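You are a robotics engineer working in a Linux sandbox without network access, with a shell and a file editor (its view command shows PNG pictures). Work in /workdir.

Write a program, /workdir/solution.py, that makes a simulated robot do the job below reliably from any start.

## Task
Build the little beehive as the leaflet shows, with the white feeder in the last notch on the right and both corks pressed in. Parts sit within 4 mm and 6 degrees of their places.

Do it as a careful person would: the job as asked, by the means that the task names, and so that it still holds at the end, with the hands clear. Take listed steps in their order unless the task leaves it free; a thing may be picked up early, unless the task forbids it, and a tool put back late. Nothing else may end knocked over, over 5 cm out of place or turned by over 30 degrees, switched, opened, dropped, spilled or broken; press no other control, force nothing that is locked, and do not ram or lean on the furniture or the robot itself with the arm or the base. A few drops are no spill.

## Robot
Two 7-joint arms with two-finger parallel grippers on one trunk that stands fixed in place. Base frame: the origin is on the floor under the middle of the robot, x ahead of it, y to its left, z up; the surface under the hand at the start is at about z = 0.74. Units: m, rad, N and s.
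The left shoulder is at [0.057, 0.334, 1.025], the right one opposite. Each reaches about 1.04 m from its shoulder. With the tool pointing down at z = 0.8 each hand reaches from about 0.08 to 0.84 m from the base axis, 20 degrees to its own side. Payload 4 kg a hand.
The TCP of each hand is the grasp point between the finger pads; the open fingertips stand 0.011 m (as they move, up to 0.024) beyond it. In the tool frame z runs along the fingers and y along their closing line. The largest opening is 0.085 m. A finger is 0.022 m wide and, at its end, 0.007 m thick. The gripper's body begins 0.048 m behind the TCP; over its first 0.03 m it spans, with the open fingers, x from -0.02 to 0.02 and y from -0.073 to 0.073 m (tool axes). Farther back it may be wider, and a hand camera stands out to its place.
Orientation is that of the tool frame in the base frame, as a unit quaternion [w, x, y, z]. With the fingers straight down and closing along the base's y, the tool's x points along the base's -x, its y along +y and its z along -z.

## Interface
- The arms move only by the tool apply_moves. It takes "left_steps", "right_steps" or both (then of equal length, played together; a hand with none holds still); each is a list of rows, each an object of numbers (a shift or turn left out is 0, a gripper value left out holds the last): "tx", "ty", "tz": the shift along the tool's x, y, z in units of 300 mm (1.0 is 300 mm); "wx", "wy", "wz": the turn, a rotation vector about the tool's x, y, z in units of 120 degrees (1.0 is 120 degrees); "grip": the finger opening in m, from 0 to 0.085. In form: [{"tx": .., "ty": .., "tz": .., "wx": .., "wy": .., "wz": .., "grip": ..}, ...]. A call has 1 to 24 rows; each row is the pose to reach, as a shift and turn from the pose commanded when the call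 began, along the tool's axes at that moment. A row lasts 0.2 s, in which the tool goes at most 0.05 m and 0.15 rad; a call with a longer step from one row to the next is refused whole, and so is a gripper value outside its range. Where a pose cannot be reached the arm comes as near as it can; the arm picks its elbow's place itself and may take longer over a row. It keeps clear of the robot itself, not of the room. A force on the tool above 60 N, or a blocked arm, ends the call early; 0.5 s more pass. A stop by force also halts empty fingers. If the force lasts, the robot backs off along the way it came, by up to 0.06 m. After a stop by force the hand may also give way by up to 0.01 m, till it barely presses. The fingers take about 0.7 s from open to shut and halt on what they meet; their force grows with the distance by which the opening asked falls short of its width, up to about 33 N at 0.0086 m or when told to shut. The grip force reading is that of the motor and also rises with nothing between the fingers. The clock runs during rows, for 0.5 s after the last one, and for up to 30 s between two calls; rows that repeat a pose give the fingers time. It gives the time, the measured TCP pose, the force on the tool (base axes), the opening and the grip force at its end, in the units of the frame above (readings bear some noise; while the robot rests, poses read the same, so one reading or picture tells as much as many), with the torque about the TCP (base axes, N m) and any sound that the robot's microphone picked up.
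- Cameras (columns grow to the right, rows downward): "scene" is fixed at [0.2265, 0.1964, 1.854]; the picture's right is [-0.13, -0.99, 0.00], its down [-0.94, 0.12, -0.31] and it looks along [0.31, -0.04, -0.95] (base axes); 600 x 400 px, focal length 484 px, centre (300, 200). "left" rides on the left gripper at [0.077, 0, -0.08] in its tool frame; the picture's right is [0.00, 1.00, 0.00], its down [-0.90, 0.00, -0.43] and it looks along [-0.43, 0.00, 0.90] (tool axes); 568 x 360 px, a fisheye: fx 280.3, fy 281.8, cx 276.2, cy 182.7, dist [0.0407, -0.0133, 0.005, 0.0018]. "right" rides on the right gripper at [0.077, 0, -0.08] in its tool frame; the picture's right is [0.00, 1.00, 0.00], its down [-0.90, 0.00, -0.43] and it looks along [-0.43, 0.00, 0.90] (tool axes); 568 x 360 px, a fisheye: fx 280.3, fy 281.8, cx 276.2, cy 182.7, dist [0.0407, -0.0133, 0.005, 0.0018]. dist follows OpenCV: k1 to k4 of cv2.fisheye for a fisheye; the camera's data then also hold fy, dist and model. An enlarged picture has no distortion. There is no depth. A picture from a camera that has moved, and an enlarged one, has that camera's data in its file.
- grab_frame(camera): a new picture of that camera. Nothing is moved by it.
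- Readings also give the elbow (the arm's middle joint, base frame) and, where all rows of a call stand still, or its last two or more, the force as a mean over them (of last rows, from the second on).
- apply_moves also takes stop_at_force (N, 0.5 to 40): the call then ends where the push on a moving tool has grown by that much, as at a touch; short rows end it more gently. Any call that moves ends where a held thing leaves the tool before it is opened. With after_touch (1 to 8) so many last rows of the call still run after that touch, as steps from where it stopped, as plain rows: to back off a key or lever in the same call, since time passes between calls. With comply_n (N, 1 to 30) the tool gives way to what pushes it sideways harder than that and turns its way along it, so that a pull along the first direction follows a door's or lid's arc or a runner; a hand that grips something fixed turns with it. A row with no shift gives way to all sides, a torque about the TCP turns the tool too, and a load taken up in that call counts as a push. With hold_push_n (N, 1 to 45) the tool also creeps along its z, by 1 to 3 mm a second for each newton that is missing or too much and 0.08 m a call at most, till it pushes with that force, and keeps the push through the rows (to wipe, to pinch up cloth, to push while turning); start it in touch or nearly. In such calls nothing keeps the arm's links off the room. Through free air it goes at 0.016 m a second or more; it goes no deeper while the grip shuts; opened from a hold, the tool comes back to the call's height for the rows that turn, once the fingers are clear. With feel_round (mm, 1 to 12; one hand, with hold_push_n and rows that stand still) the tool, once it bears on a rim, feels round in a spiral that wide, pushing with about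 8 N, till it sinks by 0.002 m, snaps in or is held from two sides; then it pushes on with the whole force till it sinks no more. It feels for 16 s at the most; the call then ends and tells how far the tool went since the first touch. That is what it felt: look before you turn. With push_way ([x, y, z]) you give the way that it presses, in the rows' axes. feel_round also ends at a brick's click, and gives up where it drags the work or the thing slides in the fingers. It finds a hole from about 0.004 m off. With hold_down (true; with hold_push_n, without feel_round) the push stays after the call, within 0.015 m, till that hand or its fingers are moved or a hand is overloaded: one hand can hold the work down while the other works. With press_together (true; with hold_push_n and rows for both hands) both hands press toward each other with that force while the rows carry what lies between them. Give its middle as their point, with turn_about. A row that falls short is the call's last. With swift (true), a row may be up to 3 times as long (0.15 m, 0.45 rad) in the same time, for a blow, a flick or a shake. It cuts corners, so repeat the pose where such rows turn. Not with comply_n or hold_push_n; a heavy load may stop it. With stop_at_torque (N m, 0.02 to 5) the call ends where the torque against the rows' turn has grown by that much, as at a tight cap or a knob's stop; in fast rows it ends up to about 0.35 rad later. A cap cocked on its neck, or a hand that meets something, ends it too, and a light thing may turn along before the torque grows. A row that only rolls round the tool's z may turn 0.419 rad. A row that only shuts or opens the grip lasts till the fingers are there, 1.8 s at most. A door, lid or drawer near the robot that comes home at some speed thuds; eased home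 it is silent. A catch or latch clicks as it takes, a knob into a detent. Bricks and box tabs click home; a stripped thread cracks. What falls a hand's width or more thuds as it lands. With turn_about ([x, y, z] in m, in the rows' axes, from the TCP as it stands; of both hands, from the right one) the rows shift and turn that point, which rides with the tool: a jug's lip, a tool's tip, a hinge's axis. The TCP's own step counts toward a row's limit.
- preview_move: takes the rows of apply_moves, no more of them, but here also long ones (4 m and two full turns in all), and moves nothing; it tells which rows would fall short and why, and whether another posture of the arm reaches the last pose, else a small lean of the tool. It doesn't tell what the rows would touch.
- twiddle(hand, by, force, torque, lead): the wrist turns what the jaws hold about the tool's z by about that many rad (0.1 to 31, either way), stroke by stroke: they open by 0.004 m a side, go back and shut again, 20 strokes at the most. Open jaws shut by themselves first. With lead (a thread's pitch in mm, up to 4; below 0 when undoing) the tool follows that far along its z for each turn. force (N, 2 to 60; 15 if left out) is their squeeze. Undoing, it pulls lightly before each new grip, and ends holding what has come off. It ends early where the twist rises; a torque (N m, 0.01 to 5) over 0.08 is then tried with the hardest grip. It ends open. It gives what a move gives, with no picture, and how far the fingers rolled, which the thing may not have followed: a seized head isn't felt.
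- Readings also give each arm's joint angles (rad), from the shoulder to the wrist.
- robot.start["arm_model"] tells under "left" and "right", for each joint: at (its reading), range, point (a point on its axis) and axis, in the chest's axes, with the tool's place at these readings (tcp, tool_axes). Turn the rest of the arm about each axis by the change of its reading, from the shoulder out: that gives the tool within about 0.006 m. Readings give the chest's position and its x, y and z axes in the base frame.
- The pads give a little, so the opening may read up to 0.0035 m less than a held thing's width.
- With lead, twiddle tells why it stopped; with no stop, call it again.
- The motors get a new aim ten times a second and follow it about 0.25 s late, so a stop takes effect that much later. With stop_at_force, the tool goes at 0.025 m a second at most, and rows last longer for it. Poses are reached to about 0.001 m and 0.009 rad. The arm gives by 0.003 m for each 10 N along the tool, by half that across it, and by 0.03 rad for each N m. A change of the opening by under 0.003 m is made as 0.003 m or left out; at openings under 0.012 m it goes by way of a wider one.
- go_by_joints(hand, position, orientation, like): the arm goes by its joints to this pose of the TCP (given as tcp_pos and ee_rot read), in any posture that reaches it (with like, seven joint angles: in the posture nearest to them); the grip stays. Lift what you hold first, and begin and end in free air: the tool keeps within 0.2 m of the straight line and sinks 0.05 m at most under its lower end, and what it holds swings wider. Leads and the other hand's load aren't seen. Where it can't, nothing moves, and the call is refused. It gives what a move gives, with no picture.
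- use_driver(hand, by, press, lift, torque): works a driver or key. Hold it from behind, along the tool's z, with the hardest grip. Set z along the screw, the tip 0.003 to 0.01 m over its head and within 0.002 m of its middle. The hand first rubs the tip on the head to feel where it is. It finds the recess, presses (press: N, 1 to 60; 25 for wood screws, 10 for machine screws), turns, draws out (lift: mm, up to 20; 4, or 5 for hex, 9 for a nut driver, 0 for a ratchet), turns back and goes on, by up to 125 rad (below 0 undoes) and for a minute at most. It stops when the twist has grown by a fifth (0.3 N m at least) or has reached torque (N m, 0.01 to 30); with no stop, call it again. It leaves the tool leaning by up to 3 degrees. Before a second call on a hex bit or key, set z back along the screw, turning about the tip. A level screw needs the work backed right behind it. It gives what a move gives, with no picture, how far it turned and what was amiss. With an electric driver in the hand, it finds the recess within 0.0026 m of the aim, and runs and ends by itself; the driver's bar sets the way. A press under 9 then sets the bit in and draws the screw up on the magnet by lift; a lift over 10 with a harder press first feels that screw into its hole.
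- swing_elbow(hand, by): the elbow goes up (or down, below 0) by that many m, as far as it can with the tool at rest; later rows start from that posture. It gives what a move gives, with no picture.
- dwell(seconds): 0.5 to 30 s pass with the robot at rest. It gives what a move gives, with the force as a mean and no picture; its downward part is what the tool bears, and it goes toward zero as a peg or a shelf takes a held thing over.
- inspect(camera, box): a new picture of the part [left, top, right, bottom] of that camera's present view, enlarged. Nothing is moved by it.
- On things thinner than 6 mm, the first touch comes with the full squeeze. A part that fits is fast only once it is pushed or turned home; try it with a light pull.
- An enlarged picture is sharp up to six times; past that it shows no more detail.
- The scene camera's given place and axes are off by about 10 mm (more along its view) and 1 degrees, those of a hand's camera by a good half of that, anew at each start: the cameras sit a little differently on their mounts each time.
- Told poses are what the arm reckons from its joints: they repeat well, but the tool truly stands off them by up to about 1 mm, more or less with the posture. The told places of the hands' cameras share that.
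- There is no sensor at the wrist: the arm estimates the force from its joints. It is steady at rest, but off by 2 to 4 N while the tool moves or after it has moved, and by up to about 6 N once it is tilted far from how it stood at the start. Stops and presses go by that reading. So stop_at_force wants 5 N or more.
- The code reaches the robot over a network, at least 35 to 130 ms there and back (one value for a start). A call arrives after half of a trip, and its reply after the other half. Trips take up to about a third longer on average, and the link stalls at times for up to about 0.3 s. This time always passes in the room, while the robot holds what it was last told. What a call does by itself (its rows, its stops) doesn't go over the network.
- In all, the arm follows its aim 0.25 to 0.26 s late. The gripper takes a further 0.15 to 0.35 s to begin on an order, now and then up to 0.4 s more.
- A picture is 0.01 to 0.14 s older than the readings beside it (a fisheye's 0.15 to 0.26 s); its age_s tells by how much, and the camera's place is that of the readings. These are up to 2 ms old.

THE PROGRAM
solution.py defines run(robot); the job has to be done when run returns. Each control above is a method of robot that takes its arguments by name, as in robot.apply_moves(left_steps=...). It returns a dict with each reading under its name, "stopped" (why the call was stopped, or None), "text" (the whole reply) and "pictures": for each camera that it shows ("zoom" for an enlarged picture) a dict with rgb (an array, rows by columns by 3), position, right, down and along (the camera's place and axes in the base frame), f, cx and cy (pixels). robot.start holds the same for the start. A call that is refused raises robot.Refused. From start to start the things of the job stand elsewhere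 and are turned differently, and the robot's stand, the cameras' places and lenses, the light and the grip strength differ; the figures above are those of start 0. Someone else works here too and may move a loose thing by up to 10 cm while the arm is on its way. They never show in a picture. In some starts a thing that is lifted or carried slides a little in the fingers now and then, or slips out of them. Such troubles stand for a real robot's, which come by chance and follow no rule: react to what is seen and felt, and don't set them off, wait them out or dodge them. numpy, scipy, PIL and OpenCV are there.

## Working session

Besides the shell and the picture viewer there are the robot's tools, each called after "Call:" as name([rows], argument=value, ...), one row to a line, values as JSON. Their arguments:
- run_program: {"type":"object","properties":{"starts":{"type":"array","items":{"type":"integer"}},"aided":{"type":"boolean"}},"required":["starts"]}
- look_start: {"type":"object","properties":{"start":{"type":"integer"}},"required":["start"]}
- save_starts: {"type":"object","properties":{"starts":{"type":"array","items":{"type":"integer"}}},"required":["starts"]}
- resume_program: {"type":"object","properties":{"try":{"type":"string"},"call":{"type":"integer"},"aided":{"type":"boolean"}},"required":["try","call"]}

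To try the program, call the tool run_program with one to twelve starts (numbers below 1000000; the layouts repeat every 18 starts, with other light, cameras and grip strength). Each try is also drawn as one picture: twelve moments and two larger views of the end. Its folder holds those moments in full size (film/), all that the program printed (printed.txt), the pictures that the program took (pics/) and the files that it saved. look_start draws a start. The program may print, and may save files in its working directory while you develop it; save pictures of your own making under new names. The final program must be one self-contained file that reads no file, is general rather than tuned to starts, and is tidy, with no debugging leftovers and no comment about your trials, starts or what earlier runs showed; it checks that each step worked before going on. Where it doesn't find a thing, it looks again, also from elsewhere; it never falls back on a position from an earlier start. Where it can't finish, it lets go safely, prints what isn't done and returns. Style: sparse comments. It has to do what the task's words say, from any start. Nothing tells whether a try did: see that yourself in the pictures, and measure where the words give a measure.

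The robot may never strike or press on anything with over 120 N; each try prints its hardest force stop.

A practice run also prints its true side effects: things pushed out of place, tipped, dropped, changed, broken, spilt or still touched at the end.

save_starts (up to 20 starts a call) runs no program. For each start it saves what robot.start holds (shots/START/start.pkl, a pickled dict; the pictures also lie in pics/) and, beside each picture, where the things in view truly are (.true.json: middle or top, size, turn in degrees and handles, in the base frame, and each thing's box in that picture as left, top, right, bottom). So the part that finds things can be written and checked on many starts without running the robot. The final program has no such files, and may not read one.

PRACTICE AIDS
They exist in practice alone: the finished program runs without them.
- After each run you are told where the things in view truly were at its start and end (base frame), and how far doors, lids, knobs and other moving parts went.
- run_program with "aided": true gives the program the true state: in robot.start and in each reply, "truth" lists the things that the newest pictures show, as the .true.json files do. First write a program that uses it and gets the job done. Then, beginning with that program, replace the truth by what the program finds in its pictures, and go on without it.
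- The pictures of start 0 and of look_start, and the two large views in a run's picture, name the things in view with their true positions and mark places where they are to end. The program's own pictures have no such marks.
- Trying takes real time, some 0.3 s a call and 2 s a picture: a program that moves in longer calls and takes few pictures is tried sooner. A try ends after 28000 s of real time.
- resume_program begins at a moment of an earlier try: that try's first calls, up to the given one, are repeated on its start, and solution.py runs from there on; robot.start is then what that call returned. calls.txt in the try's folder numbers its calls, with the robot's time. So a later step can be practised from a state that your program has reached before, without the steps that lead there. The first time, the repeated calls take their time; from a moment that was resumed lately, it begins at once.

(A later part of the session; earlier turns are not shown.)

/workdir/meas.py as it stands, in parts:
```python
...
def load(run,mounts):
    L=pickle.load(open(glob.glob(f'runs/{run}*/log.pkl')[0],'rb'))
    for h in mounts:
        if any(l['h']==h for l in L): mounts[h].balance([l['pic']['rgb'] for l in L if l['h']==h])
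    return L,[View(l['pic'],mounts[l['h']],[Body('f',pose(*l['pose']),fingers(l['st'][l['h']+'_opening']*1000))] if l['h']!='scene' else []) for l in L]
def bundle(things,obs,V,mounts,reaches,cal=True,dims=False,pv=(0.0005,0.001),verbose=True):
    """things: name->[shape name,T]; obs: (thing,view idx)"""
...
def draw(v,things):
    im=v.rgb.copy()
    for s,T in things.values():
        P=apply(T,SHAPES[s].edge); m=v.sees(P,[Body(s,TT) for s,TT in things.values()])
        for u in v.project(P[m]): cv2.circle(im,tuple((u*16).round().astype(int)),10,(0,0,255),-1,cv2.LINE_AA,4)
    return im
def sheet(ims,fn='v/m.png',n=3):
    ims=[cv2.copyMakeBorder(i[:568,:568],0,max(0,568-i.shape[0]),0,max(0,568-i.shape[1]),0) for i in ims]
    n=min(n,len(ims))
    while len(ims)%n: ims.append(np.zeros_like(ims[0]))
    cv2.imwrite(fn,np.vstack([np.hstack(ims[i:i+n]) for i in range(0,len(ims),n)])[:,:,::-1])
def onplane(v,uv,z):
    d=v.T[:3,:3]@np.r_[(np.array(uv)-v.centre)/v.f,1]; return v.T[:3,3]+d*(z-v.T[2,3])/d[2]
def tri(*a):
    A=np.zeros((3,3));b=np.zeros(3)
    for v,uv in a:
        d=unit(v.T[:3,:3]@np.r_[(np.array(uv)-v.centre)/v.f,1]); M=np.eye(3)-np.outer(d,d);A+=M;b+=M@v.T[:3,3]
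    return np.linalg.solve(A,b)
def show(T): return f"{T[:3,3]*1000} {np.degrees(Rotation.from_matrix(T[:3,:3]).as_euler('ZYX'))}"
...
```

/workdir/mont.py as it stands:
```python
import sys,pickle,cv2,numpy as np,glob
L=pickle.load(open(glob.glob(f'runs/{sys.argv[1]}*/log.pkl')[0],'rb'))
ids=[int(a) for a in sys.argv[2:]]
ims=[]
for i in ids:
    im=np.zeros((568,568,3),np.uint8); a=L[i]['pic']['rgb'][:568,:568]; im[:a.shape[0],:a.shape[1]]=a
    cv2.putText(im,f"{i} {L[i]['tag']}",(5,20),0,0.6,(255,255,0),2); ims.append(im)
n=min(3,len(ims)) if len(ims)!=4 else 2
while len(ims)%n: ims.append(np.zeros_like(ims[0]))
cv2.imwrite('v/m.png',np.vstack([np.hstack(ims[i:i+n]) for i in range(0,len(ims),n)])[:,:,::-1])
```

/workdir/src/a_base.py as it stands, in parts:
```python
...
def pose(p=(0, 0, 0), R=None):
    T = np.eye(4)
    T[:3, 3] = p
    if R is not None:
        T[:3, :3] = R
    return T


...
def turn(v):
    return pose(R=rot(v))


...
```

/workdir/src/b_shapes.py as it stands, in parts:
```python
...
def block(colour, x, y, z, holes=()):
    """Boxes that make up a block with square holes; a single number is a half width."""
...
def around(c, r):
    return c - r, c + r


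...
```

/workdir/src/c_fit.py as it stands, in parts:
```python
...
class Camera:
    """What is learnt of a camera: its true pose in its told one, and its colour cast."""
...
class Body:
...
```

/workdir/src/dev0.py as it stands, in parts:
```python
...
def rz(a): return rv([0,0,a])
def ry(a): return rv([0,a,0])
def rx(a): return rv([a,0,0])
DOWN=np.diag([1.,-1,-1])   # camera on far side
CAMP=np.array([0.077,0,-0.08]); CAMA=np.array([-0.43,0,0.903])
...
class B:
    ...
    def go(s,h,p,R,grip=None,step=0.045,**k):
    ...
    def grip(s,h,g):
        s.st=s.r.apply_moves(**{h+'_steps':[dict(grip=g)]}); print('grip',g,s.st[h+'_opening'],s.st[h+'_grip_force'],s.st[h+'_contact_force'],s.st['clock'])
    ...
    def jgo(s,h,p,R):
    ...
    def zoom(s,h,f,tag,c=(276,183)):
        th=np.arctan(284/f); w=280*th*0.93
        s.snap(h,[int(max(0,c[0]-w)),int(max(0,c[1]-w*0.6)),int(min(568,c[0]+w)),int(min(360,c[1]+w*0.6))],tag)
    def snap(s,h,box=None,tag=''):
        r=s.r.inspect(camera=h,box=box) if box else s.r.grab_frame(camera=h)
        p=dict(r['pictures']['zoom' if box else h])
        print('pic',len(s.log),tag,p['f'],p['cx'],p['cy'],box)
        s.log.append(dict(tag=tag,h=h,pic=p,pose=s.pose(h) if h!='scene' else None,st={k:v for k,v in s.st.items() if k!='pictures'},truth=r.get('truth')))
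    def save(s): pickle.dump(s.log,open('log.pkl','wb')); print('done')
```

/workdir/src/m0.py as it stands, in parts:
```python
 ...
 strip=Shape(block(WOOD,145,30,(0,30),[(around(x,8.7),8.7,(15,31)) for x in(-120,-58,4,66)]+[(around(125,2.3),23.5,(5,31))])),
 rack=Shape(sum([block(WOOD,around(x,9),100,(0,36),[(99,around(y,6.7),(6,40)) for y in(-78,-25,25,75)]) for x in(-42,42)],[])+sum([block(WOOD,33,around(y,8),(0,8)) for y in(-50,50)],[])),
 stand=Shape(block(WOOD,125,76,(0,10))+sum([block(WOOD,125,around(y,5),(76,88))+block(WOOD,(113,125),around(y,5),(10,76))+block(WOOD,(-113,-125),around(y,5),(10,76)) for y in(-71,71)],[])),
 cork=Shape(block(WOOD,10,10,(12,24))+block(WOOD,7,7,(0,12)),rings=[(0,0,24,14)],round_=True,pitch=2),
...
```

View /workdir/v/m.png

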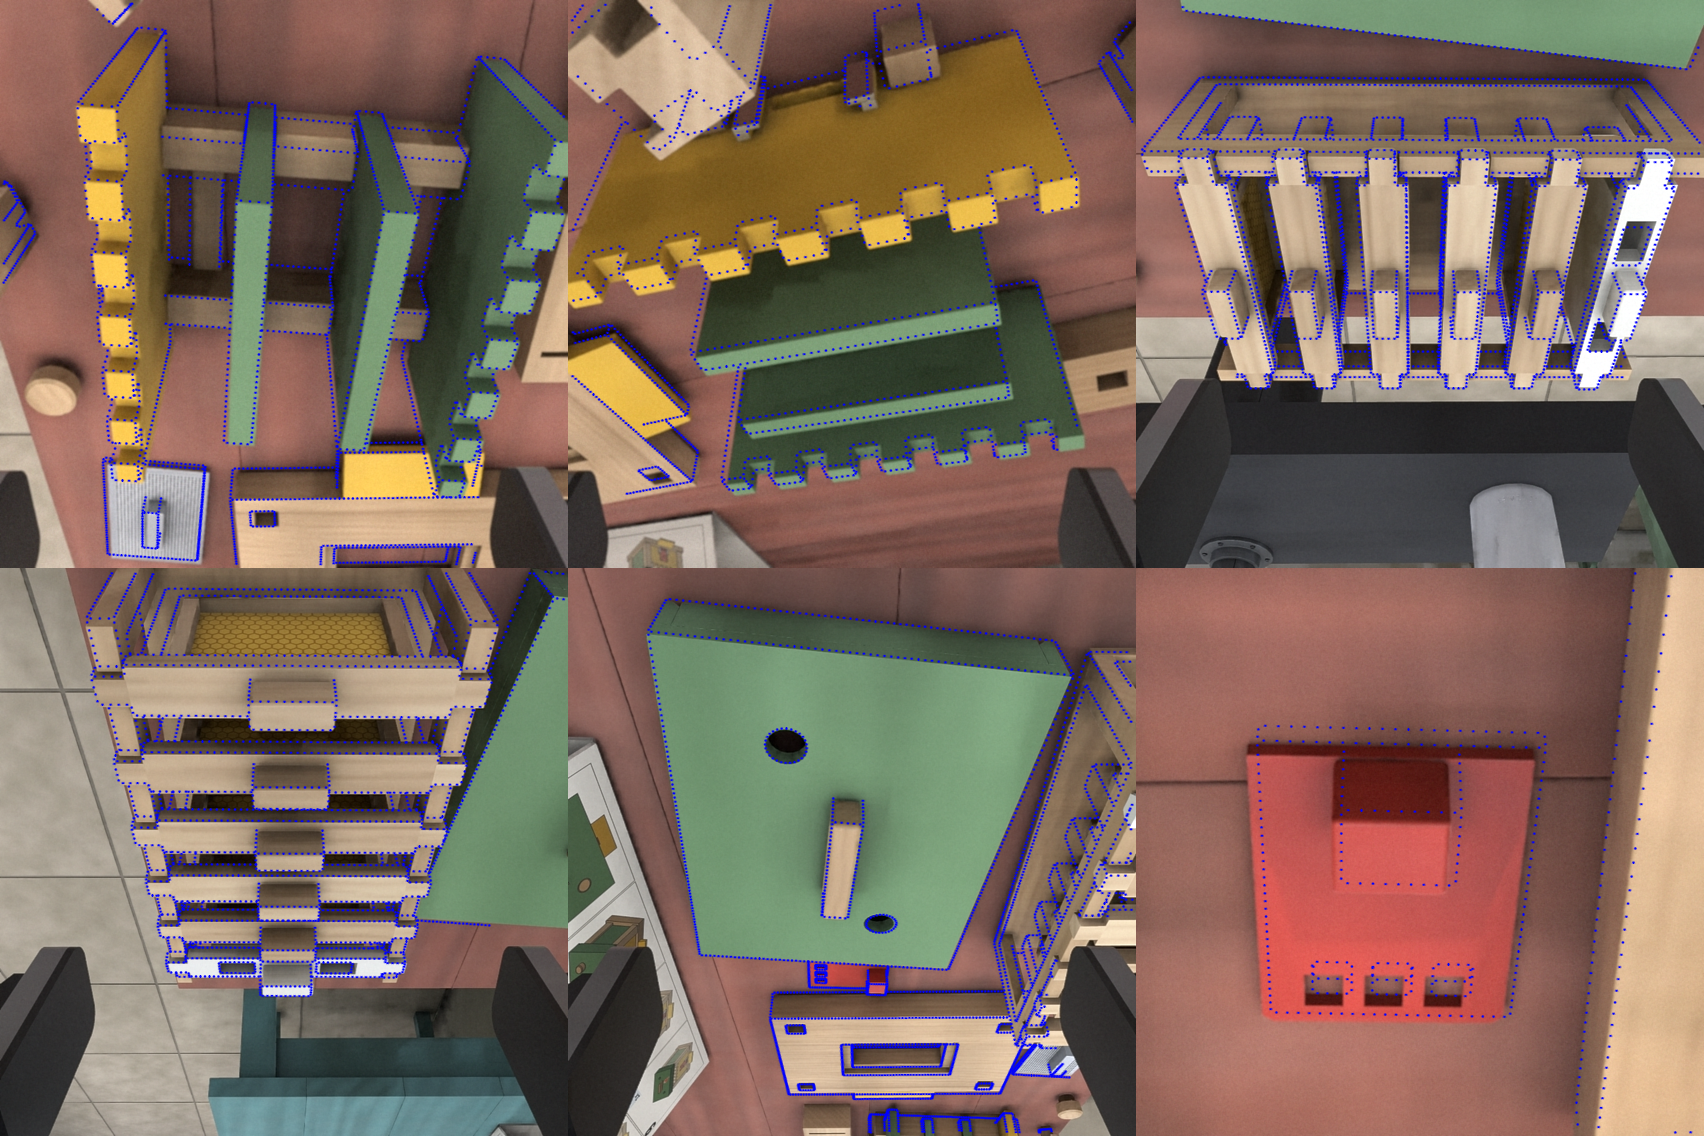

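```bash
cd /workdir; python3 - <<'E'
s=open('src/m0.py').read()
s=s.replace("block(WOOD,125,around(y,5),(76,88))+block(WOOD,(113,125),around(y,5),(10,76))+block(WOOD,(-113,-125),around(y,5),(10,76))","block(WOOD,125,around(y,5),(10,88))")
s=s.replace("around(x,9),100,(0,36),[(99,around(y,6.7),(6,40)) for y in(-78,-25,25,75)]) for x in(-42,42)","around(x,10),96,(0,32),[(99,around(y,6.7),(6,40)) for y in(-75,-25,25,75)]) for x in(-44,44)")
open('src/m0.py','w').write(s)
E
cat > t3.py <<'E'
exec(open('meas.py').read())
mounts={h:Camera() for h in HANDS}
L,V=load('006',mounts)
for h,m in pickle.load(open('mounts0.pkl','rb')).items(): mounts[h].mount=m@at(z=1)
th=pickle.load(open('th0.pkl','rb'))
for k in('p1','p2','p3','p4'): th[k][1]=th[k][1]@at(yaw=PI)
W=[15,16,17,18,19,20];F=[25,26,27,28,29]
for names,ids in[(['screen'],[11,12]),(['gate'],[8,9,10]),(['p1'],[13]),(['front','back','s1','s2','rack'],W),(['f0','f1','f2','f3','f4','feeder','stand'],F),(['roof'],[30,31,32])]:
    obs=[(n,i) for n in names for i in ids]
    bundle(th,obs,V,mounts,[4,3,3,2,2,1.5,1.5,1.5,3,3] if names[0] not in('gate','p1','screen') else[3,3,2,1.5,1,1,1,1,1],cal=False,dims=True,pv=(.001,.002))
    for n in names: print('  ',n,show(th[n][1]))
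print('cork',tri((V[17],(1187-1136,392)),(V[16],(1021-568,398)))*1000, onplane(V[4],(769-568,497),.764)*1000)
E
python3 t3.py
cat > src/x3.py <<'E'
import builtins
LOG=open('log.txt','w')
def print(*a): builtins.print(*a,file=LOG,flush=True)
def run(robot):
    b=B(robot); pi=np.pi; d=np.radians
    def side(h,tgt,dist,yaw,tilt,f,tag):
        R=rz(yaw)@DOWN@ry(0.445+tilt); p=np.array(tgt)-R@CAMA*dist-R@CAMP
        if b.jgo(h,p,R):
            time.sleep(.3)
            for ff in np.atleast_1d(f): b.zoom(h,ff,tag)
    def take(h,p,yaw,w):
        R=rz(yaw)@DOWN
        b.jgo(h,[p[0],p[1],1.0],R); b.grip(h,w); b.go(h,[p[0],p[1],p[2]+.02],R); b.go(h,p,R); b.grip(h,0.0); b.snap(h,[116,120,436,310],'held'); b.go(h,[p[0],p[1],1.03],R)
        b.st=robot.dwell(seconds=1); print('force',b.st[h+'_contact_force'])
        return R
    def back(h,p,R):
        b.go(h,[p[0],p[1],1.03],R); b.go(h,[p[0],p[1],p[2]+.05],R); b.go(h,p,R,stop_at_force=8); b.grip(h,0.045 if h=='left' else 0.03); b.go(h,[p[0],p[1],1.03],R)
    S=np.array([0.45,0.3,1.05])
    b.jgo('left',S,DOWN)
    side('right',S+[0,0,0.08],0.3,pi/2,1.45,450,'grip_side')
    b.go('left',S,rz(pi/2)@DOWN); time.sleep(.3); b.zoom('right',450,'grip_open')
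    b.grip('left',0.04); time.sleep(.3); b.zoom('right',450,'grip40')
    b.grip('left',0.0); time.sleep(.3); b.zoom('right',450,'grip0')
    for name,p,yaw,w,dz,fs,turns in[('front',[0.457,0.357,0.845],d(-95),0.04,-0.08,[560,1400],[0.6,1.5]),('post',[0.571,0.518,0.87],d(-38),0.05,-0.11,[1600],[0,1.57]),('cork',[0.385,0.238,0.775],0,0.05,-0.02,[1600],[0])]:
        R=take('left',p,yaw,w)
        b.go('left',S,DOWN)
        side('right',S+[0,0,dz],0.22,pi/2,1.45,fs,name)
        for a in turns:
            if a: b.go('left',S,rz(-a)@DOWN); time.sleep(.3); b.zoom('right',fs[-1],name)
        back('left',p,R)
    b.grip('left',0.085); b.jgo('left',[0.3,0.5,1.08],DOWN)
    S=np.array([0.45,-0.3,1.12])
    for name,p,yaw,w,dz,fs in[('frame',[0.461,-0.131,0.862],d(0),0.03,-0.05,[600]),('feeder',[0.460,-0.331,0.862],d(0),0.03,-0.05,[600]),('roof',[0.66,-0.25,0.80],d(84),0.04,-0.04,[450])]:
        R=take('right',p,yaw,w)
        R2=rx(0.5 if name=='roof' else 0)@rz(pi/2)@DOWN
        b.go('right',S,R2)
        side('left',S+[0,0,dz],0.26,-pi/2,1.6,fs,name)
        if name!='feeder':
            b.go('right',S,rx(0.3 if name=='roof' else 0)@rz(0.3)@DOWN); time.sleep(.3); b.zoom('left',700,name)
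        back('right',p,R)
    b.save()
E
cat src/dev0.py src/x3.py > solution.py
```

```text
med resid px 0.9306262508034706
screen x -55>-55.06 55>55.18
screen y -35>-35.12 -5.5>-5.47 5.5>5.52 35>35.07
screen z 0>0.35 3>3.50 17>16.95
   screen [427.25 101.6  740.  ] [-97.15  -0.    -0.  ]
med resid px 0.8025515377521515
gate x -22.5>-22.47 -14.6>-14.51 -9>-8.90 -7.4>-7.43 -3.6>-3.53 3.6>3.52 7.4>7.44 9>8.81 14.6>14.59 22.5>22.49
gate y -17.5>-17.73 -3.5>-3.16 0>-0.11
gate z 0>0.02 6>5.94 15>14.78 51>51.16 67>67.21 68>67.90
   gate [691.14 -63.94 740.58] [ 88.15   0.36 -90.68]
med resid px 0.21937566995620728
post x -15>-15.01 -8>-8.02 15>15.02
post y -15>-14.98 -8>-8.04 15>14.99
   p1 [737.89 545.06 757.11] [-96.45   0.26   0.27]
med resid px 0.5890513360500336
back x -88.5>-88.53 88.5>88.34
back y -6>-5.90 6>5.89
back z 90>89.50 100>99.67
front x -88.5>-88.41 88.5>88.45
front y -6>-5.92 6>5.91
front z 90>89.55 100>99.75
rack x -54>-54.80 -34>-34.75 34>34.87 54>54.72
rack y -96>-95.61 -68.3>-68.07 -18.3>-18.07 18.3>17.87 68.3>67.92
rack z 32>31.40
side x -59.5>-59.37 59.5>59.37
side y -6>-5.98 6>5.98
side z 100>99.13
   front [459.06 356.19 745.97] [-94.16  -0.17   0.21]
   back [608.9  345.19 746.5 ] [-94.18  -0.19   0.2 ]
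   s1 [509.   352.56 746.83] [-94.15  -0.16   0.22]
   s2 [558.94 348.83 747.01] [-94.18  -0.16   0.23]
   rack [534.07 350.61 738.47] [-94.29  -0.58   0.17]
med resid px 0.885463260114193
feeder x -11>-11.14 -6.5>-6.90 -6>-5.85 6>5.80 6.5>6.71 11>10.87
feeder z 0>0.48 17>16.94
frame x -11>-11.10 -8>-7.65 -6.1>-5.99 -6>-5.78 6>5.84 6.1>5.94 8>7.70 11>11.04
frame y -77>-76.85 -64>-64.16 -16>-15.83 16>15.77 64>64.07 77>76.89
frame z -8>-8.43 0>1.03 17>17.48
stand x -125>-124.80 125>124.80
stand y -76>-75.59 -66>-65.64 66>65.66 76>75.56
stand z 88>86.71
   f0 [ 461.01 -131.86  834.15] [-89.88  -0.04   0.09]
   f1 [ 461.04 -171.93  834.28] [-89.89   0.03  -0.01]
   f2 [ 461.12 -211.97  834.36] [-89.85  -0.28  -0.06]
   f3 [ 461.22 -251.88  834.44] [-89.85  -0.09  -0.05]
   f4 [ 461.26 -291.93  834.43] [-89.88  -0.25  -0.06]
   feeder [ 461.38 -332.03  835.14] [-89.91  -0.74  -0.09]
   stand [ 461.08 -232.14  744.88] [-89.88  -0.15  -0.03]
med resid px 0.9885966880246997
roof x -122>-121.65 122>121.72
roof y -93>-92.67 -8>-7.83 8>7.99 93>92.72
roof z 34>33.17
   roof [ 659.63 -249.82  740.  ] [-95.95  -0.    -0.  ]
cork [381.26 235.34 753.02] [415.55  -9.86 764.  ]
```

Call:
run_program(starts=[0], aided=true)

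```text
start 0: the program ran to its end; ended at 185 s after 110 calls; force stops 0; side effects: none; picture: runs/008_start0/film.png
truly, at the start (base frame, m): hive floor middle [0.605, 0.081, 0.753], turned -179.0 degrees; floor screen middle [0.426, 0.102, 0.748], turned -97.0 degrees; corner post middle [0.571, 0.518, 0.807], turned -38.0 degrees; corner post middle [0.378, 0.358, 0.807], turned -165.0 degrees; corner post middle [0.735, 0.544, 0.807], turned 83.0 degrees; corner post middle [0.482, 0.496, 0.807], turned -48.0 degrees; hive front middle [0.454, 0.357, 0.796], turned -95.0 degrees; hive back middle [0.607, 0.345, 0.796], turned -95.0 degrees; hive side middle [0.507, 0.353, 0.796], turned -95.0 degrees; hive side middle [0.557, 0.349, 0.796], turned -95.0 degrees; entrance gate middle [0.656, -0.062, 0.749], turned 88.0 degrees; comb frame middle [0.461, -0.131, 0.804], turned -90.0 degrees; comb frame middle [0.461, -0.171, 0.804], turned -90.0 degrees; comb frame middle [0.461, -0.211, 0.804], turned -90.0 degrees; comb frame middle [0.461, -0.251, 0.804], turned -90.0 degrees; comb frame middle [0.46, -0.291, 0.804], turned -90.0 degrees
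truly, at the end (base frame, m): hive floor middle [0.605, 0.081, 0.753], turned -179.0 degrees; floor screen middle [0.426, 0.102, 0.748], turned -97.0 degrees; corner post middle [0.57, 0.517, 0.807], turned -38.0 degrees; corner post middle [0.378, 0.358, 0.807], turned -165.0 degrees; corner post middle [0.735, 0.544, 0.807], turned 83.0 degrees; corner post middle [0.482, 0.496, 0.807], turned -48.0 degrees; hive front middle [0.453, 0.358, 0.796], turned -95.0 degrees; hive back middle [0.605, 0.345, 0.796], turned -95.0 degrees; hive side middle [0.505, 0.353, 0.796], turned -95.0 degrees; hive side middle [0.555, 0.349, 0.796], turned -95.0 degrees; entrance gate middle [0.656, -0.062, 0.749], turned 88.0 degrees; comb frame middle [0.461, -0.131, 0.804], turned -90.0 degrees; comb frame middle [0.461, -0.171, 0.804], turned -90.0 degrees; comb frame middle [0.461, -0.211, 0.804], turned -90.0 degrees; comb frame middle [0.461, -0.251, 0.804], turned -90.0 degrees; comb frame middle [0.46, -0.291, 0.804], turned -90.0 degrees
```

```bash
cd /workdir; R=$(ls -d runs/* | tail -1); grep -E "no ik|refused|reach|^grip|^force|sound" $R/log.txt | cut -c1-260; grep -E "^go" $R/log.txt | grep -v " None " | cut -c1-400; grep ^pic $R/log.txt | awk '{printf "%s:%s ",$2,$3}'
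```

```text
refused it found no way there; nothing moved
grip 0.04 0.0404 0.0 [-0.3, -0.2, 0.5] 13.4
grip 0.0 0.0 23.5 [-0.2, -0.2, 0.4] 15.1
grip 0.04 0.04 0.1 [-1.0, -1.1, 0.7] 27.2
grip 0.0 0.012 33.3 [0.8, -0.1, 0.2] 30.5
force [-1.0, 0.0, -0.3]
refused it found no way there; nothing moved
grip 0.045 0.0452 0.1 [-1.1, 0.2, 0.7] 47.5
grip 0.05 0.0504 0.1 [-0.7, -0.1, 1.2] 53.5
grip 0.0 0.03 32.4 [-1.0, -0.2, 1.0] 57.1
force [-1.8, 0.0, -0.7]
refused it found no way there; nothing moved
grip 0.045 0.0448 0.1 [-0.8, -0.6, 0.2] 74.0
grip 0.05 0.05 0.1 [-0.5, -0.1, 0.9] 81.6
grip 0.0 0.03 32.6 [-0.9, -0.1, 1.4] 86.8
force [-1.4, -0.7, 0.6]
refused it found no way there; nothing moved
grip 0.045 0.0456 0.1 [-2.4, -0.7, 0.8] 98.6
grip 0.085 0.0852 0.0 [-0.5, 1.3, 0.6] 101.9
grip 0.03 0.03 0.1 [2.3, 0.1, -1.5] 116.0
grip 0.0 0.012 32.9 [0.5, 0.2, -1.4] 119.1
force [1.5, 0.4, -2.9]
refused it found no way there; nothing moved
grip 0.03 0.03 0.0 [0.1, 0.4, -0.7] 134.6
grip 0.03 0.03 0.0 [0.4, 1.0, -0.9] 138.8
grip 0.0 0.012 33.6 [1.8, 1.5, -0.5] 142.1
force [0.8, -0.1, -2.3]
refused it found no way there; nothing moved
grip 0.03 0.03 0.0 [1.1, 0.6, -0.7] 156.6
grip 0.04 0.04 0.3 [0.6, 0.0, -0.9] 163.9
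grip 0.0 0.016 32.6 [1.2, -0.4, 0.3] 167.6
force [0.5, 0.6, -4.6]
refused it found no way there; nothing moved
grip 0.03 0.0304 0.1 [1.8, -0.6, -2.4] 183.5
go right 2.0 155.2 [ 0.4595 -0.3312  0.8654] [-0.5 -0.2  3.4] [ 0.002 -0.002  0.   ] stopped in row 2 (right hand): the force on the tool changed by as much as was asked; the commanded pose now lies on the row's line, as far along as the tool got [-0.005, 0.45, 0.002, 1.936, -0.003, 0.754, 0.01] [1.0, 0.5, -0.3] 0.012 {}
0:grip_open 1:grip40 2:grip0 3:held 4:front 5:front 6:held 7:post 8:held 9:held 10:frame 11:held 12:held 13:roof 
```

```bash
cd /workdir; python3 - <<'E'
s=open('src/x3.py').read()
s=s.replace("""        if b.jgo(h,p,R):
            time.sleep(.3)
            for ff in np.atleast_1d(f): b.zoom(h,ff,tag)""","""        b.go(h,p,R); time.sleep(.3)
        for ff in np.atleast_1d(f): b.zoom(h,ff,tag)""")
s=s.replace("    b.jgo('left',S,DOWN)\n","    b.jgo('left',S,DOWN); b.jgo('right',[0.45,-0.1,1.08],rz(pi/2)@DOWN)\n")
s=s.replace("b.jgo('left',[0.3,0.5,1.08],DOWN)","b.jgo('left',[0.45,0.35,1.08],rz(-pi/2)@DOWN); b.go('right',[0.45,-0.2,1.08],rz(pi/2)@DOWN)")
s=s.replace("        back('right',p,R)\n","        b.go('left',[0.45,0.3,1.08],rz(-pi/2)@DOWN)\n        back('right',p,R)\n")
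s=s.replace("S=np.array([0.45,0.3,1.05])","S=np.array([0.45,0.35,1.15])").replace("S=np.array([0.45,-0.3,1.12])","S=np.array([0.45,-0.35,1.17])")
open('src/x3.py','w').write(s)
E
cat src/dev0.py src/x3.py > solution.py
```

```text
(no output)
```

Call:
run_program(starts=[0], aided=true)

```text
start 0: the program ran to its end; ended at 223 s after 123 calls; force stops 1, the hardest at 67 N; side effects: none; picture: runs/009_start0/film.png
truly, at the start (base frame, m): hive floor middle [0.605, 0.081, 0.753], turned -179.0 degrees; floor screen middle [0.426, 0.102, 0.748], turned -97.0 degrees; corner post middle [0.571, 0.518, 0.807], turned -38.0 degrees; corner post middle [0.378, 0.358, 0.807], turned -165.0 degrees; corner post middle [0.735, 0.544, 0.807], turned 83.0 degrees; corner post middle [0.482, 0.496, 0.807], turned -48.0 degrees; hive front middle [0.454, 0.357, 0.796], turned -95.0 degrees; hive back middle [0.607, 0.345, 0.796], turned -95.0 degrees; hive side middle [0.507, 0.353, 0.796], turned -95.0 degrees; hive side middle [0.557, 0.349, 0.796], turned -95.0 degrees; entrance gate middle [0.656, -0.062, 0.749], turned 88.0 degrees; comb frame middle [0.461, -0.131, 0.804], turned -90.0 degrees; comb frame middle [0.461, -0.171, 0.804], turned -90.0 degrees; comb frame middle [0.461, -0.211, 0.804], turned -90.0 degrees; comb frame middle [0.461, -0.251, 0.804], turned -90.0 degrees; comb frame middle [0.46, -0.291, 0.804], turned -90.0 degrees
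truly, at the end (base frame, m): hive floor middle [0.605, 0.081, 0.753], turned -179.0 degrees; floor screen middle [0.426, 0.102, 0.748], turned -97.0 degrees; corner post middle [0.571, 0.513, 0.807], turned -38.0 degrees; corner post middle [0.378, 0.358, 0.807], turned -165.0 degrees; corner post middle [0.735, 0.544, 0.807], turned 83.0 degrees; corner post middle [0.482, 0.496, 0.807], turned -48.0 degrees; hive front middle [0.445, 0.336, 0.796], turned -92.0 degrees; hive back middle [0.598, 0.334, 0.796], turned -92.0 degrees; hive side middle [0.498, 0.337, 0.796], turned -92.0 degrees; hive side middle [0.548, 0.335, 0.796], turned -92.0 degrees; entrance gate middle [0.656, -0.062, 0.749], turned 88.0 degrees; comb frame middle [0.462, -0.131, 0.804], turned -90.0 degrees; comb frame middle [0.461, -0.171, 0.804], turned -90.0 degrees; comb frame middle [0.461, -0.211, 0.804], turned -90.0 degrees; comb frame middle [0.46, -0.251, 0.804], turned -90.0 degrees; comb frame middle [0.46, -0.291, 0.804], turned -90.0 degrees
```

```bash
cd /workdir; R=$(ls -d runs/* | tail -1); grep -E "no ik|refused|reach|sound" $R/log.txt | cut -c1-460; grep ^pic $R/log.txt | awk '{printf "%s:%s ",$2,$3}'
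```

```text
refused it found no way there; nothing moved
go left 1.6 89.6 [0.431  0.2984 0.8644] [46.  60.4 69.4] [ 0.054 -0.056 -0.098] stopped in row 10 (left hand): the force on the tool passed its limit at 67 N (the readings are from after the stop); the commanded pose is now the measured one [0.129, 0.38, 0.0, 2.073, 0.096, 0.637, -0.108] [-1.7, -0.2, 4.0] 0.0504 {'left hand out of reach, approached as far as the arm can': 'row 9 (row 9: the arm would meet the other arm; short by 0.022 m and 0.035 rad)', 's
go left 0.6 90.4 [0.4193 0.2832 0.8411] [34.3 45.2 66.1] [ 0.022 -0.042 -0.074] None [0.134, 0.421, -0.017, 2.117, 0.059, 0.567, -0.126] [-1.5, 0.6, 0.4] 0.05 {'left hand out of reach, approached as far as the arm can': 'row 1 (row 1: the arm would meet the other arm; short by 0.01 m and 0.017 rad)', 'stops so far': '1, the hardest at 67 N'}
go left 0.9 100.9 [0.3909 0.255  0.9476] [  5.9  17.  122.6] [-0.088  0.006  0.048] stopped in row 4 (right hand): the arm was blocked (hand on the other arm); the commanded pose is now the measured one [0.106, 0.19, -0.04, 1.998, -0.098, 0.948, -0.136] [0.3, 1.9, -0.3] 0.0 {'left hand out of reach, approached as far as the arm can': 'row 3 (row 3: the arm would meet the other arm; short by 0.037 m and 0.017 rad)', 'stops so far': '3, the hardest at 67 N'}
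0:grip_side 1:grip_open 2:grip40 3:grip0 4:held 5:front 6:front 7:front 8:front 9:held 10:post 11:post 12:held 13:cork 14:held 15:frame 16:frame 17:held 18:feeder 19:held 20:roof 21:roof 
```

```bash
cd /workdir; python3 mont.py 009 0 1 3 5 7 8; cp v/m.png v/m1.png;  python3 mont.py 009 4 9 10 15 18 20
```

```text
(no output)
```

View /workdir/v/m1.png

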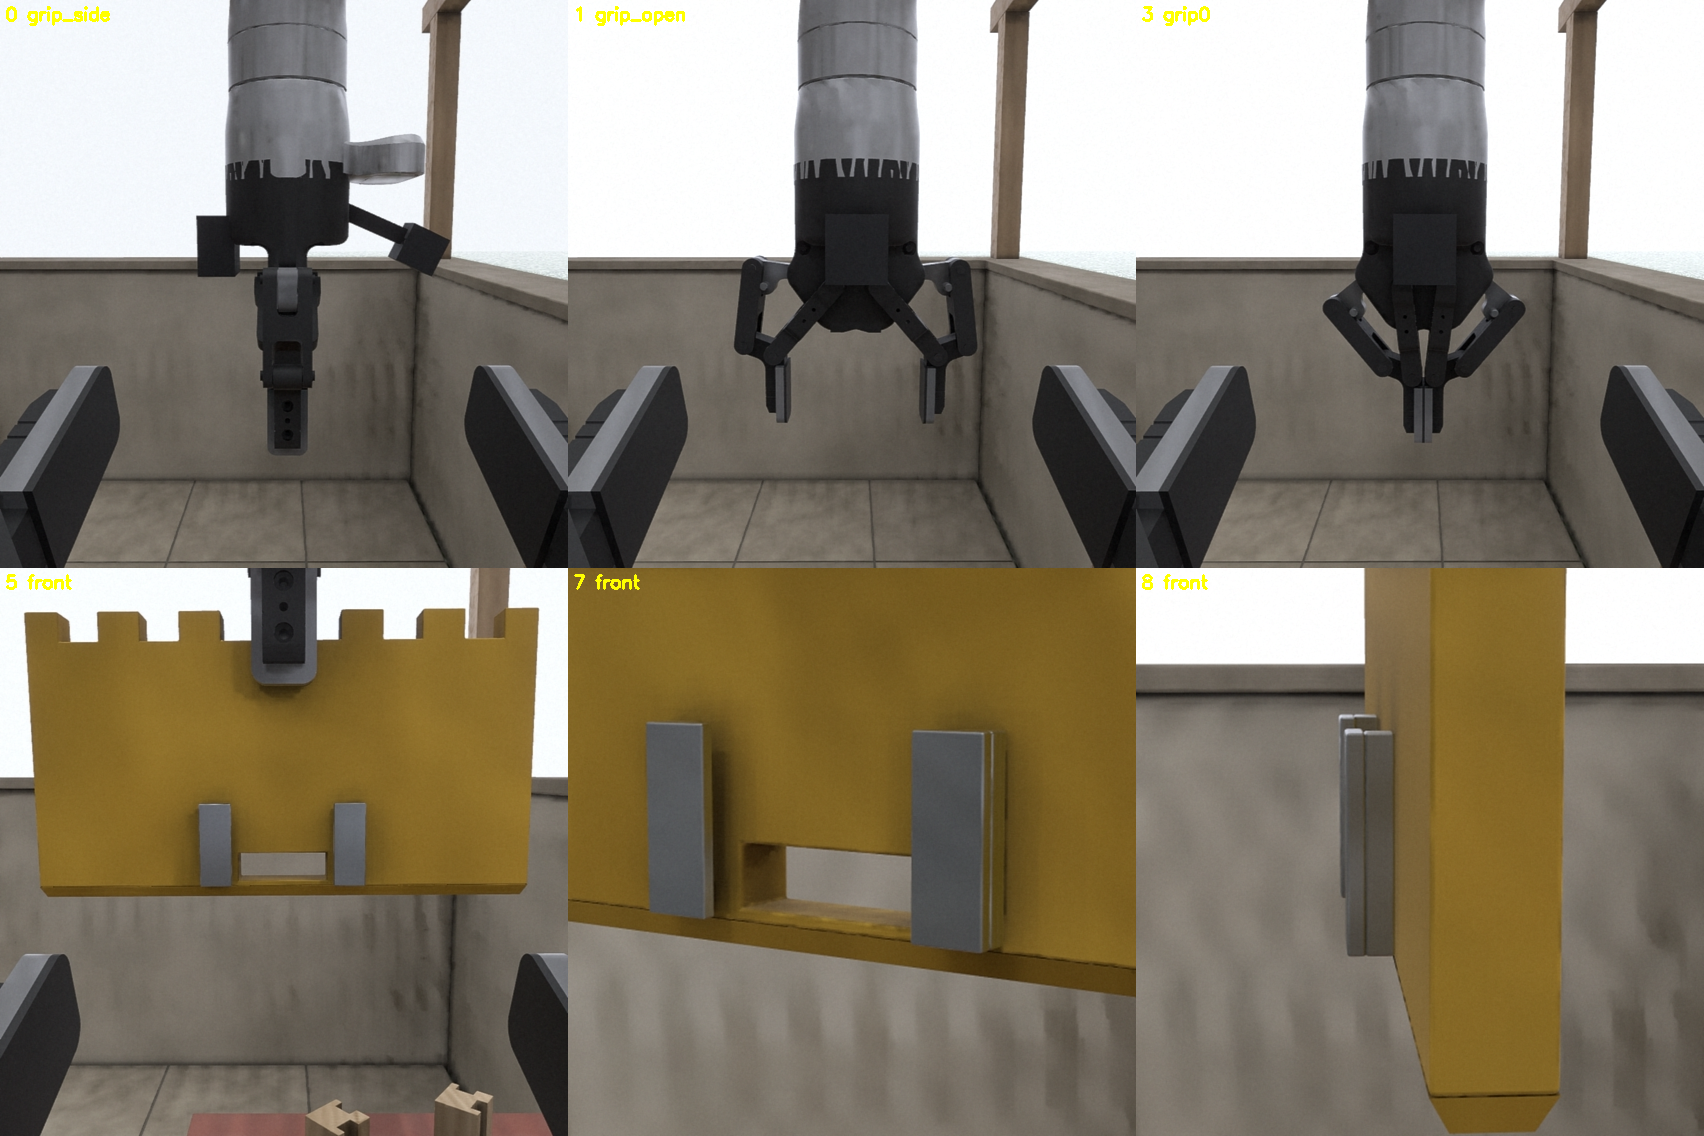

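View /workdir/v/m.png

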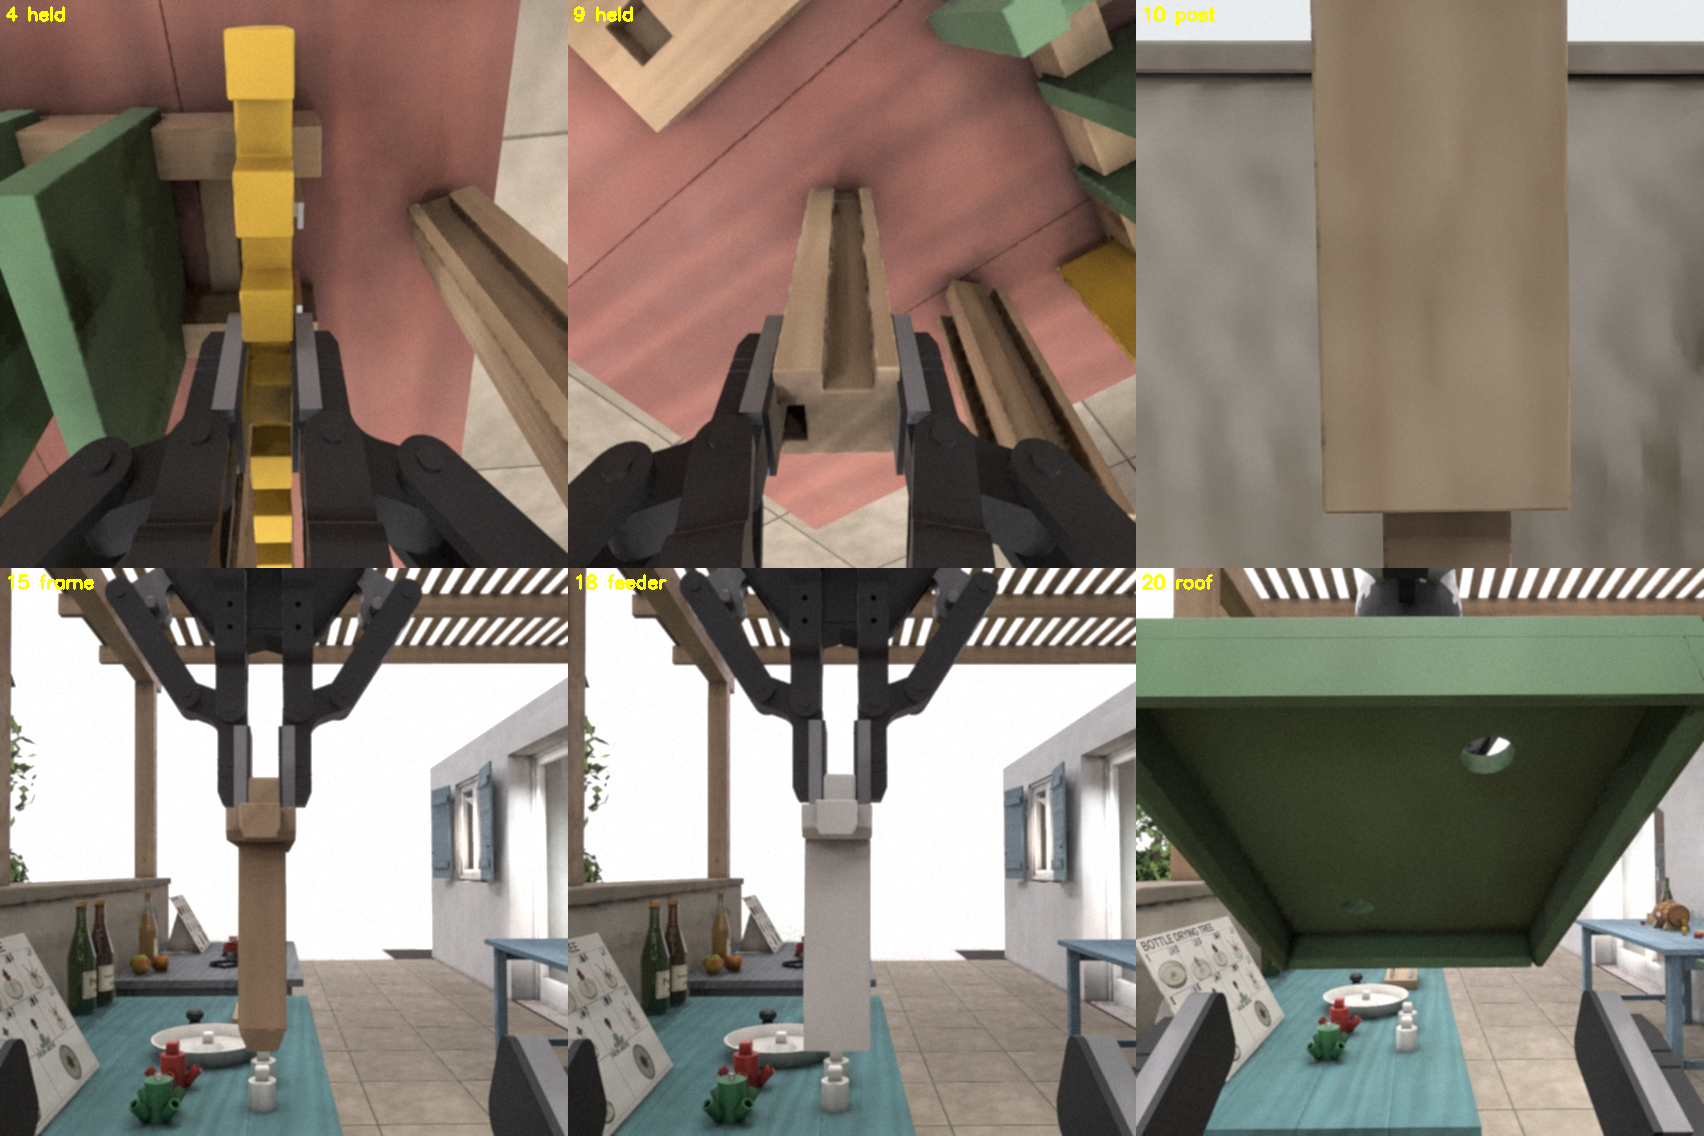

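```bash
cd /workdir; cat > t4.py <<'E'
exec(open('meas.py').read())
np.set_printoptions(precision=1)
mounts={h:Camera() for h in HANDS}
L,V=load('009',mounts)
for h,m in pickle.load(open('mounts0.pkl','rb')).items(): mounts[h].mount=m@at(z=1)
def tool(i,h):
    st=L[i]['st'];q=st[h+'_ee_rot'];return pose(st[h+'_tcp_pos'],Rotation.from_quat([*q[1:],q[0]]).as_matrix())
def on(i,h,uv,axis,val):
    v=V[i];C=inv(tool(i,h))@v.T; d=C[:3,:3]@np.r_[(np.array(uv)%568-v.centre)/v.f,1]; return (C[:3,3]+d*(val*MM-C[axis,3])/d[axis])*1000
print('side',*[f'{n}{on(0,"left",uv,1,y)}' for n,uv,y in[('tipL',(268,454),50),('tipR',(307,454),50),('kn',(260,380),60),('kn',(315,380),60),('body',(227,170),0),('body',(349,170),0),('bodylow',(345,243),0),('boxB',(197,275),16),('boxT',(197,216),16),('cam',(434,275),14),('cam',(448,238),14),('cam',(399,260),14),('kin',(424,177),20),('kin',(420,135),20)]],sep='\n')
print('open',*[f'{n}{on(1,"left",uv,0,x)}' for n,uv,x in[('tip',(777,422),-9),('tip',(935,422),-9),('back',(766,410),-7),('back',(945,410),-7),('neck',(765,368),-7),('kn',(734,350),-10),('kn',(976,350),-10),('top',(742,262),-10),('palm',(856,332),-10),('box',(826,285),-56),('box',(888,285),-56),('kn2',(770,364),-17)]],sep='\n')
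print('shut',*[f'{n}{on(3,"left",uv,0,x)}' for n,uv,x in[('tip',(1414,442),-9),('back',(1404,431),-7),('neck',(1403,390),-7),('kn',(1374,374),-10),('top',(1323,302),-10)]],sep='\n')
print('front',*[f'{n}{on(5,"left",uv,1,y)}' for n,uv,y in[('TL',(25,612),6),('TR',(538,608),6),('notchL',(98,641),6),('notchR',(57,642),6),('BL',(41,886),6),('rail',(199,804),12),('rail',(229,886),12),('rail',(336,803),12),('rail',(365,885),12),('ent',(238,852),6),('ent',(328,881),6)]],sep='\n')
print('rails',*[f'{on(7,"left",uv,1,y)}' for uv,y in[((646,722),12),((703,723),12),((911,731),12),((984,732),12),((983,950),12)]],[on(8,'left',uv,0,28) for uv in[(1346,735),(1364,735),(1392,735)]],[on(8,'left',uv,0,-28) for uv in[(1346,735),(1364,735),(1392,735)]])
for i in(15,18):
    for k in(0,1):
        b=Body('frame' if i==15 else 'feeder',tool(i,'right')@at(z=26)@turn(EX*PI)@at(yaw=PI/2))
th={'f':['frame',tool(15,'right')@at(z=26.5)@turn(EX*PI)@at(yaw=PI/2)]}
th2={'f':['frame',tool(16,'right')@at(z=26.5)@turn(EX*PI)@at(yaw=PI/2)]}
print('frame',*[on(15,'right',uv,0,x) for uv,x in[((241,803),77),((279,803),77),((241,832),77),((246,838),77),((239,1028),60),((286,1028),60),((246,1050),57),((250,778),16)]])
print('feeder',*[on(18,'right',uv,0,x) for uv,x in[((817,800),77),((805,1050),58),((870,1050),58)]])
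im=cv2.resize(pickle.load(open('runs/007_start1/log.pkl','rb'))[1]['pic']['rgb'][310:400,230:320],(568,568),interpolation=cv2.INTER_CUBIC)
L6,V6=load('006',mounts)
sheet([draw(V[16],th2),im,cv2.resize(V6[28].rgb[470:540,315:385],(568,568),interpolation=cv2.INTER_CUBIC)])
print('cork',tri((V6[28],(348,1072-568)),(V6[4],(769-568,497)))*1000)
E
python3 t4.py | tr '\n' ' '
```

```text
side tipL[-10.5  50.   12.6] tipR[10.9 50.  12.7] kn[-14.1  60.  -32.7] kn[ 14.3  60.  -32.7] body[ -36.5    0.  -144.8] body[  37.9    0.  -144.9] bodylow[  36.2    0.  -100.5] boxB[-53.3  16.  -82.2] boxT[ -52.5   16.  -116.9] cam[ 87.9  14.  -82.1] cam[  95.3   14.  -104.1] cam[ 66.7  14.  -91.1] kin[  78.1   20.  -138.9] kin[  74.9   20.  -162.2] open tip[ -9.  -48.6  11.8] tip[-9.  50.9 11.4] back[ -7.  -55.8   4.7] back[-7.  57.4  4.3] neck[ -7.  -55.9 -22.6] kn[-10.  -74.2 -34.9] kn[-10.   74.7 -35.5] top[-10.  -68.1 -89.1] palm[-10.    0.7 -46.5] box[-56.  -15.4 -81.5] box[-56.   16.1 -81.7] kn2[-17.  -51.1 -28.2] shut tip[-9.  -5.1 25.1] back[ -7.  -11.6  18.8] neck[ -7.  -12.2  -8.3] kn[-10.  -30.1 -19.5] top[-10.  -60.8 -64.6] front TL[-90.3   6.    1.1] TR[86.3  6.   0.1] notchL[-65.5   6.   10.8] notchR[-79.7   6.   11.1] BL[-89.5   6.   96.8] rail[-30.6  12.   66.9] rail[-20.6  12.   95.8] rail[17.  12.  66.6] rail[27.4 12.  95.5] ent[-17.8   6.   84.5] ent[14.8  6.  95.1] rails [-30.8  12.   66.9] [-19.7  12.   66.8] [16.1 12.  67. ] [27.2 12.  66.8] [27.5 12.  95.4] [array([28. , 13. , 67.1]), array([28. , 10.7, 67.1]), array([28. ,  7.1, 67.1])] [array([-28. ,  11.5,  70.2]), array([-28. ,   8.6,  70.2]), array([-28. ,   3.9,  70.2])] frame [77.   8.4 25.1] [77.  -2.6 25.1] [77.   8.4 33.5] [77.   7.  35.3] [60.   9.9 94.1] [60.  -4.9 94.1] [ 57.    7.8 101.7] [16.   8.7  8.7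] feeder [77.   9.  25.9] [ 58.   13.7 103. ] [ 58.   -6.9 103. ] cork [427.4  17.3 813.6] 
```

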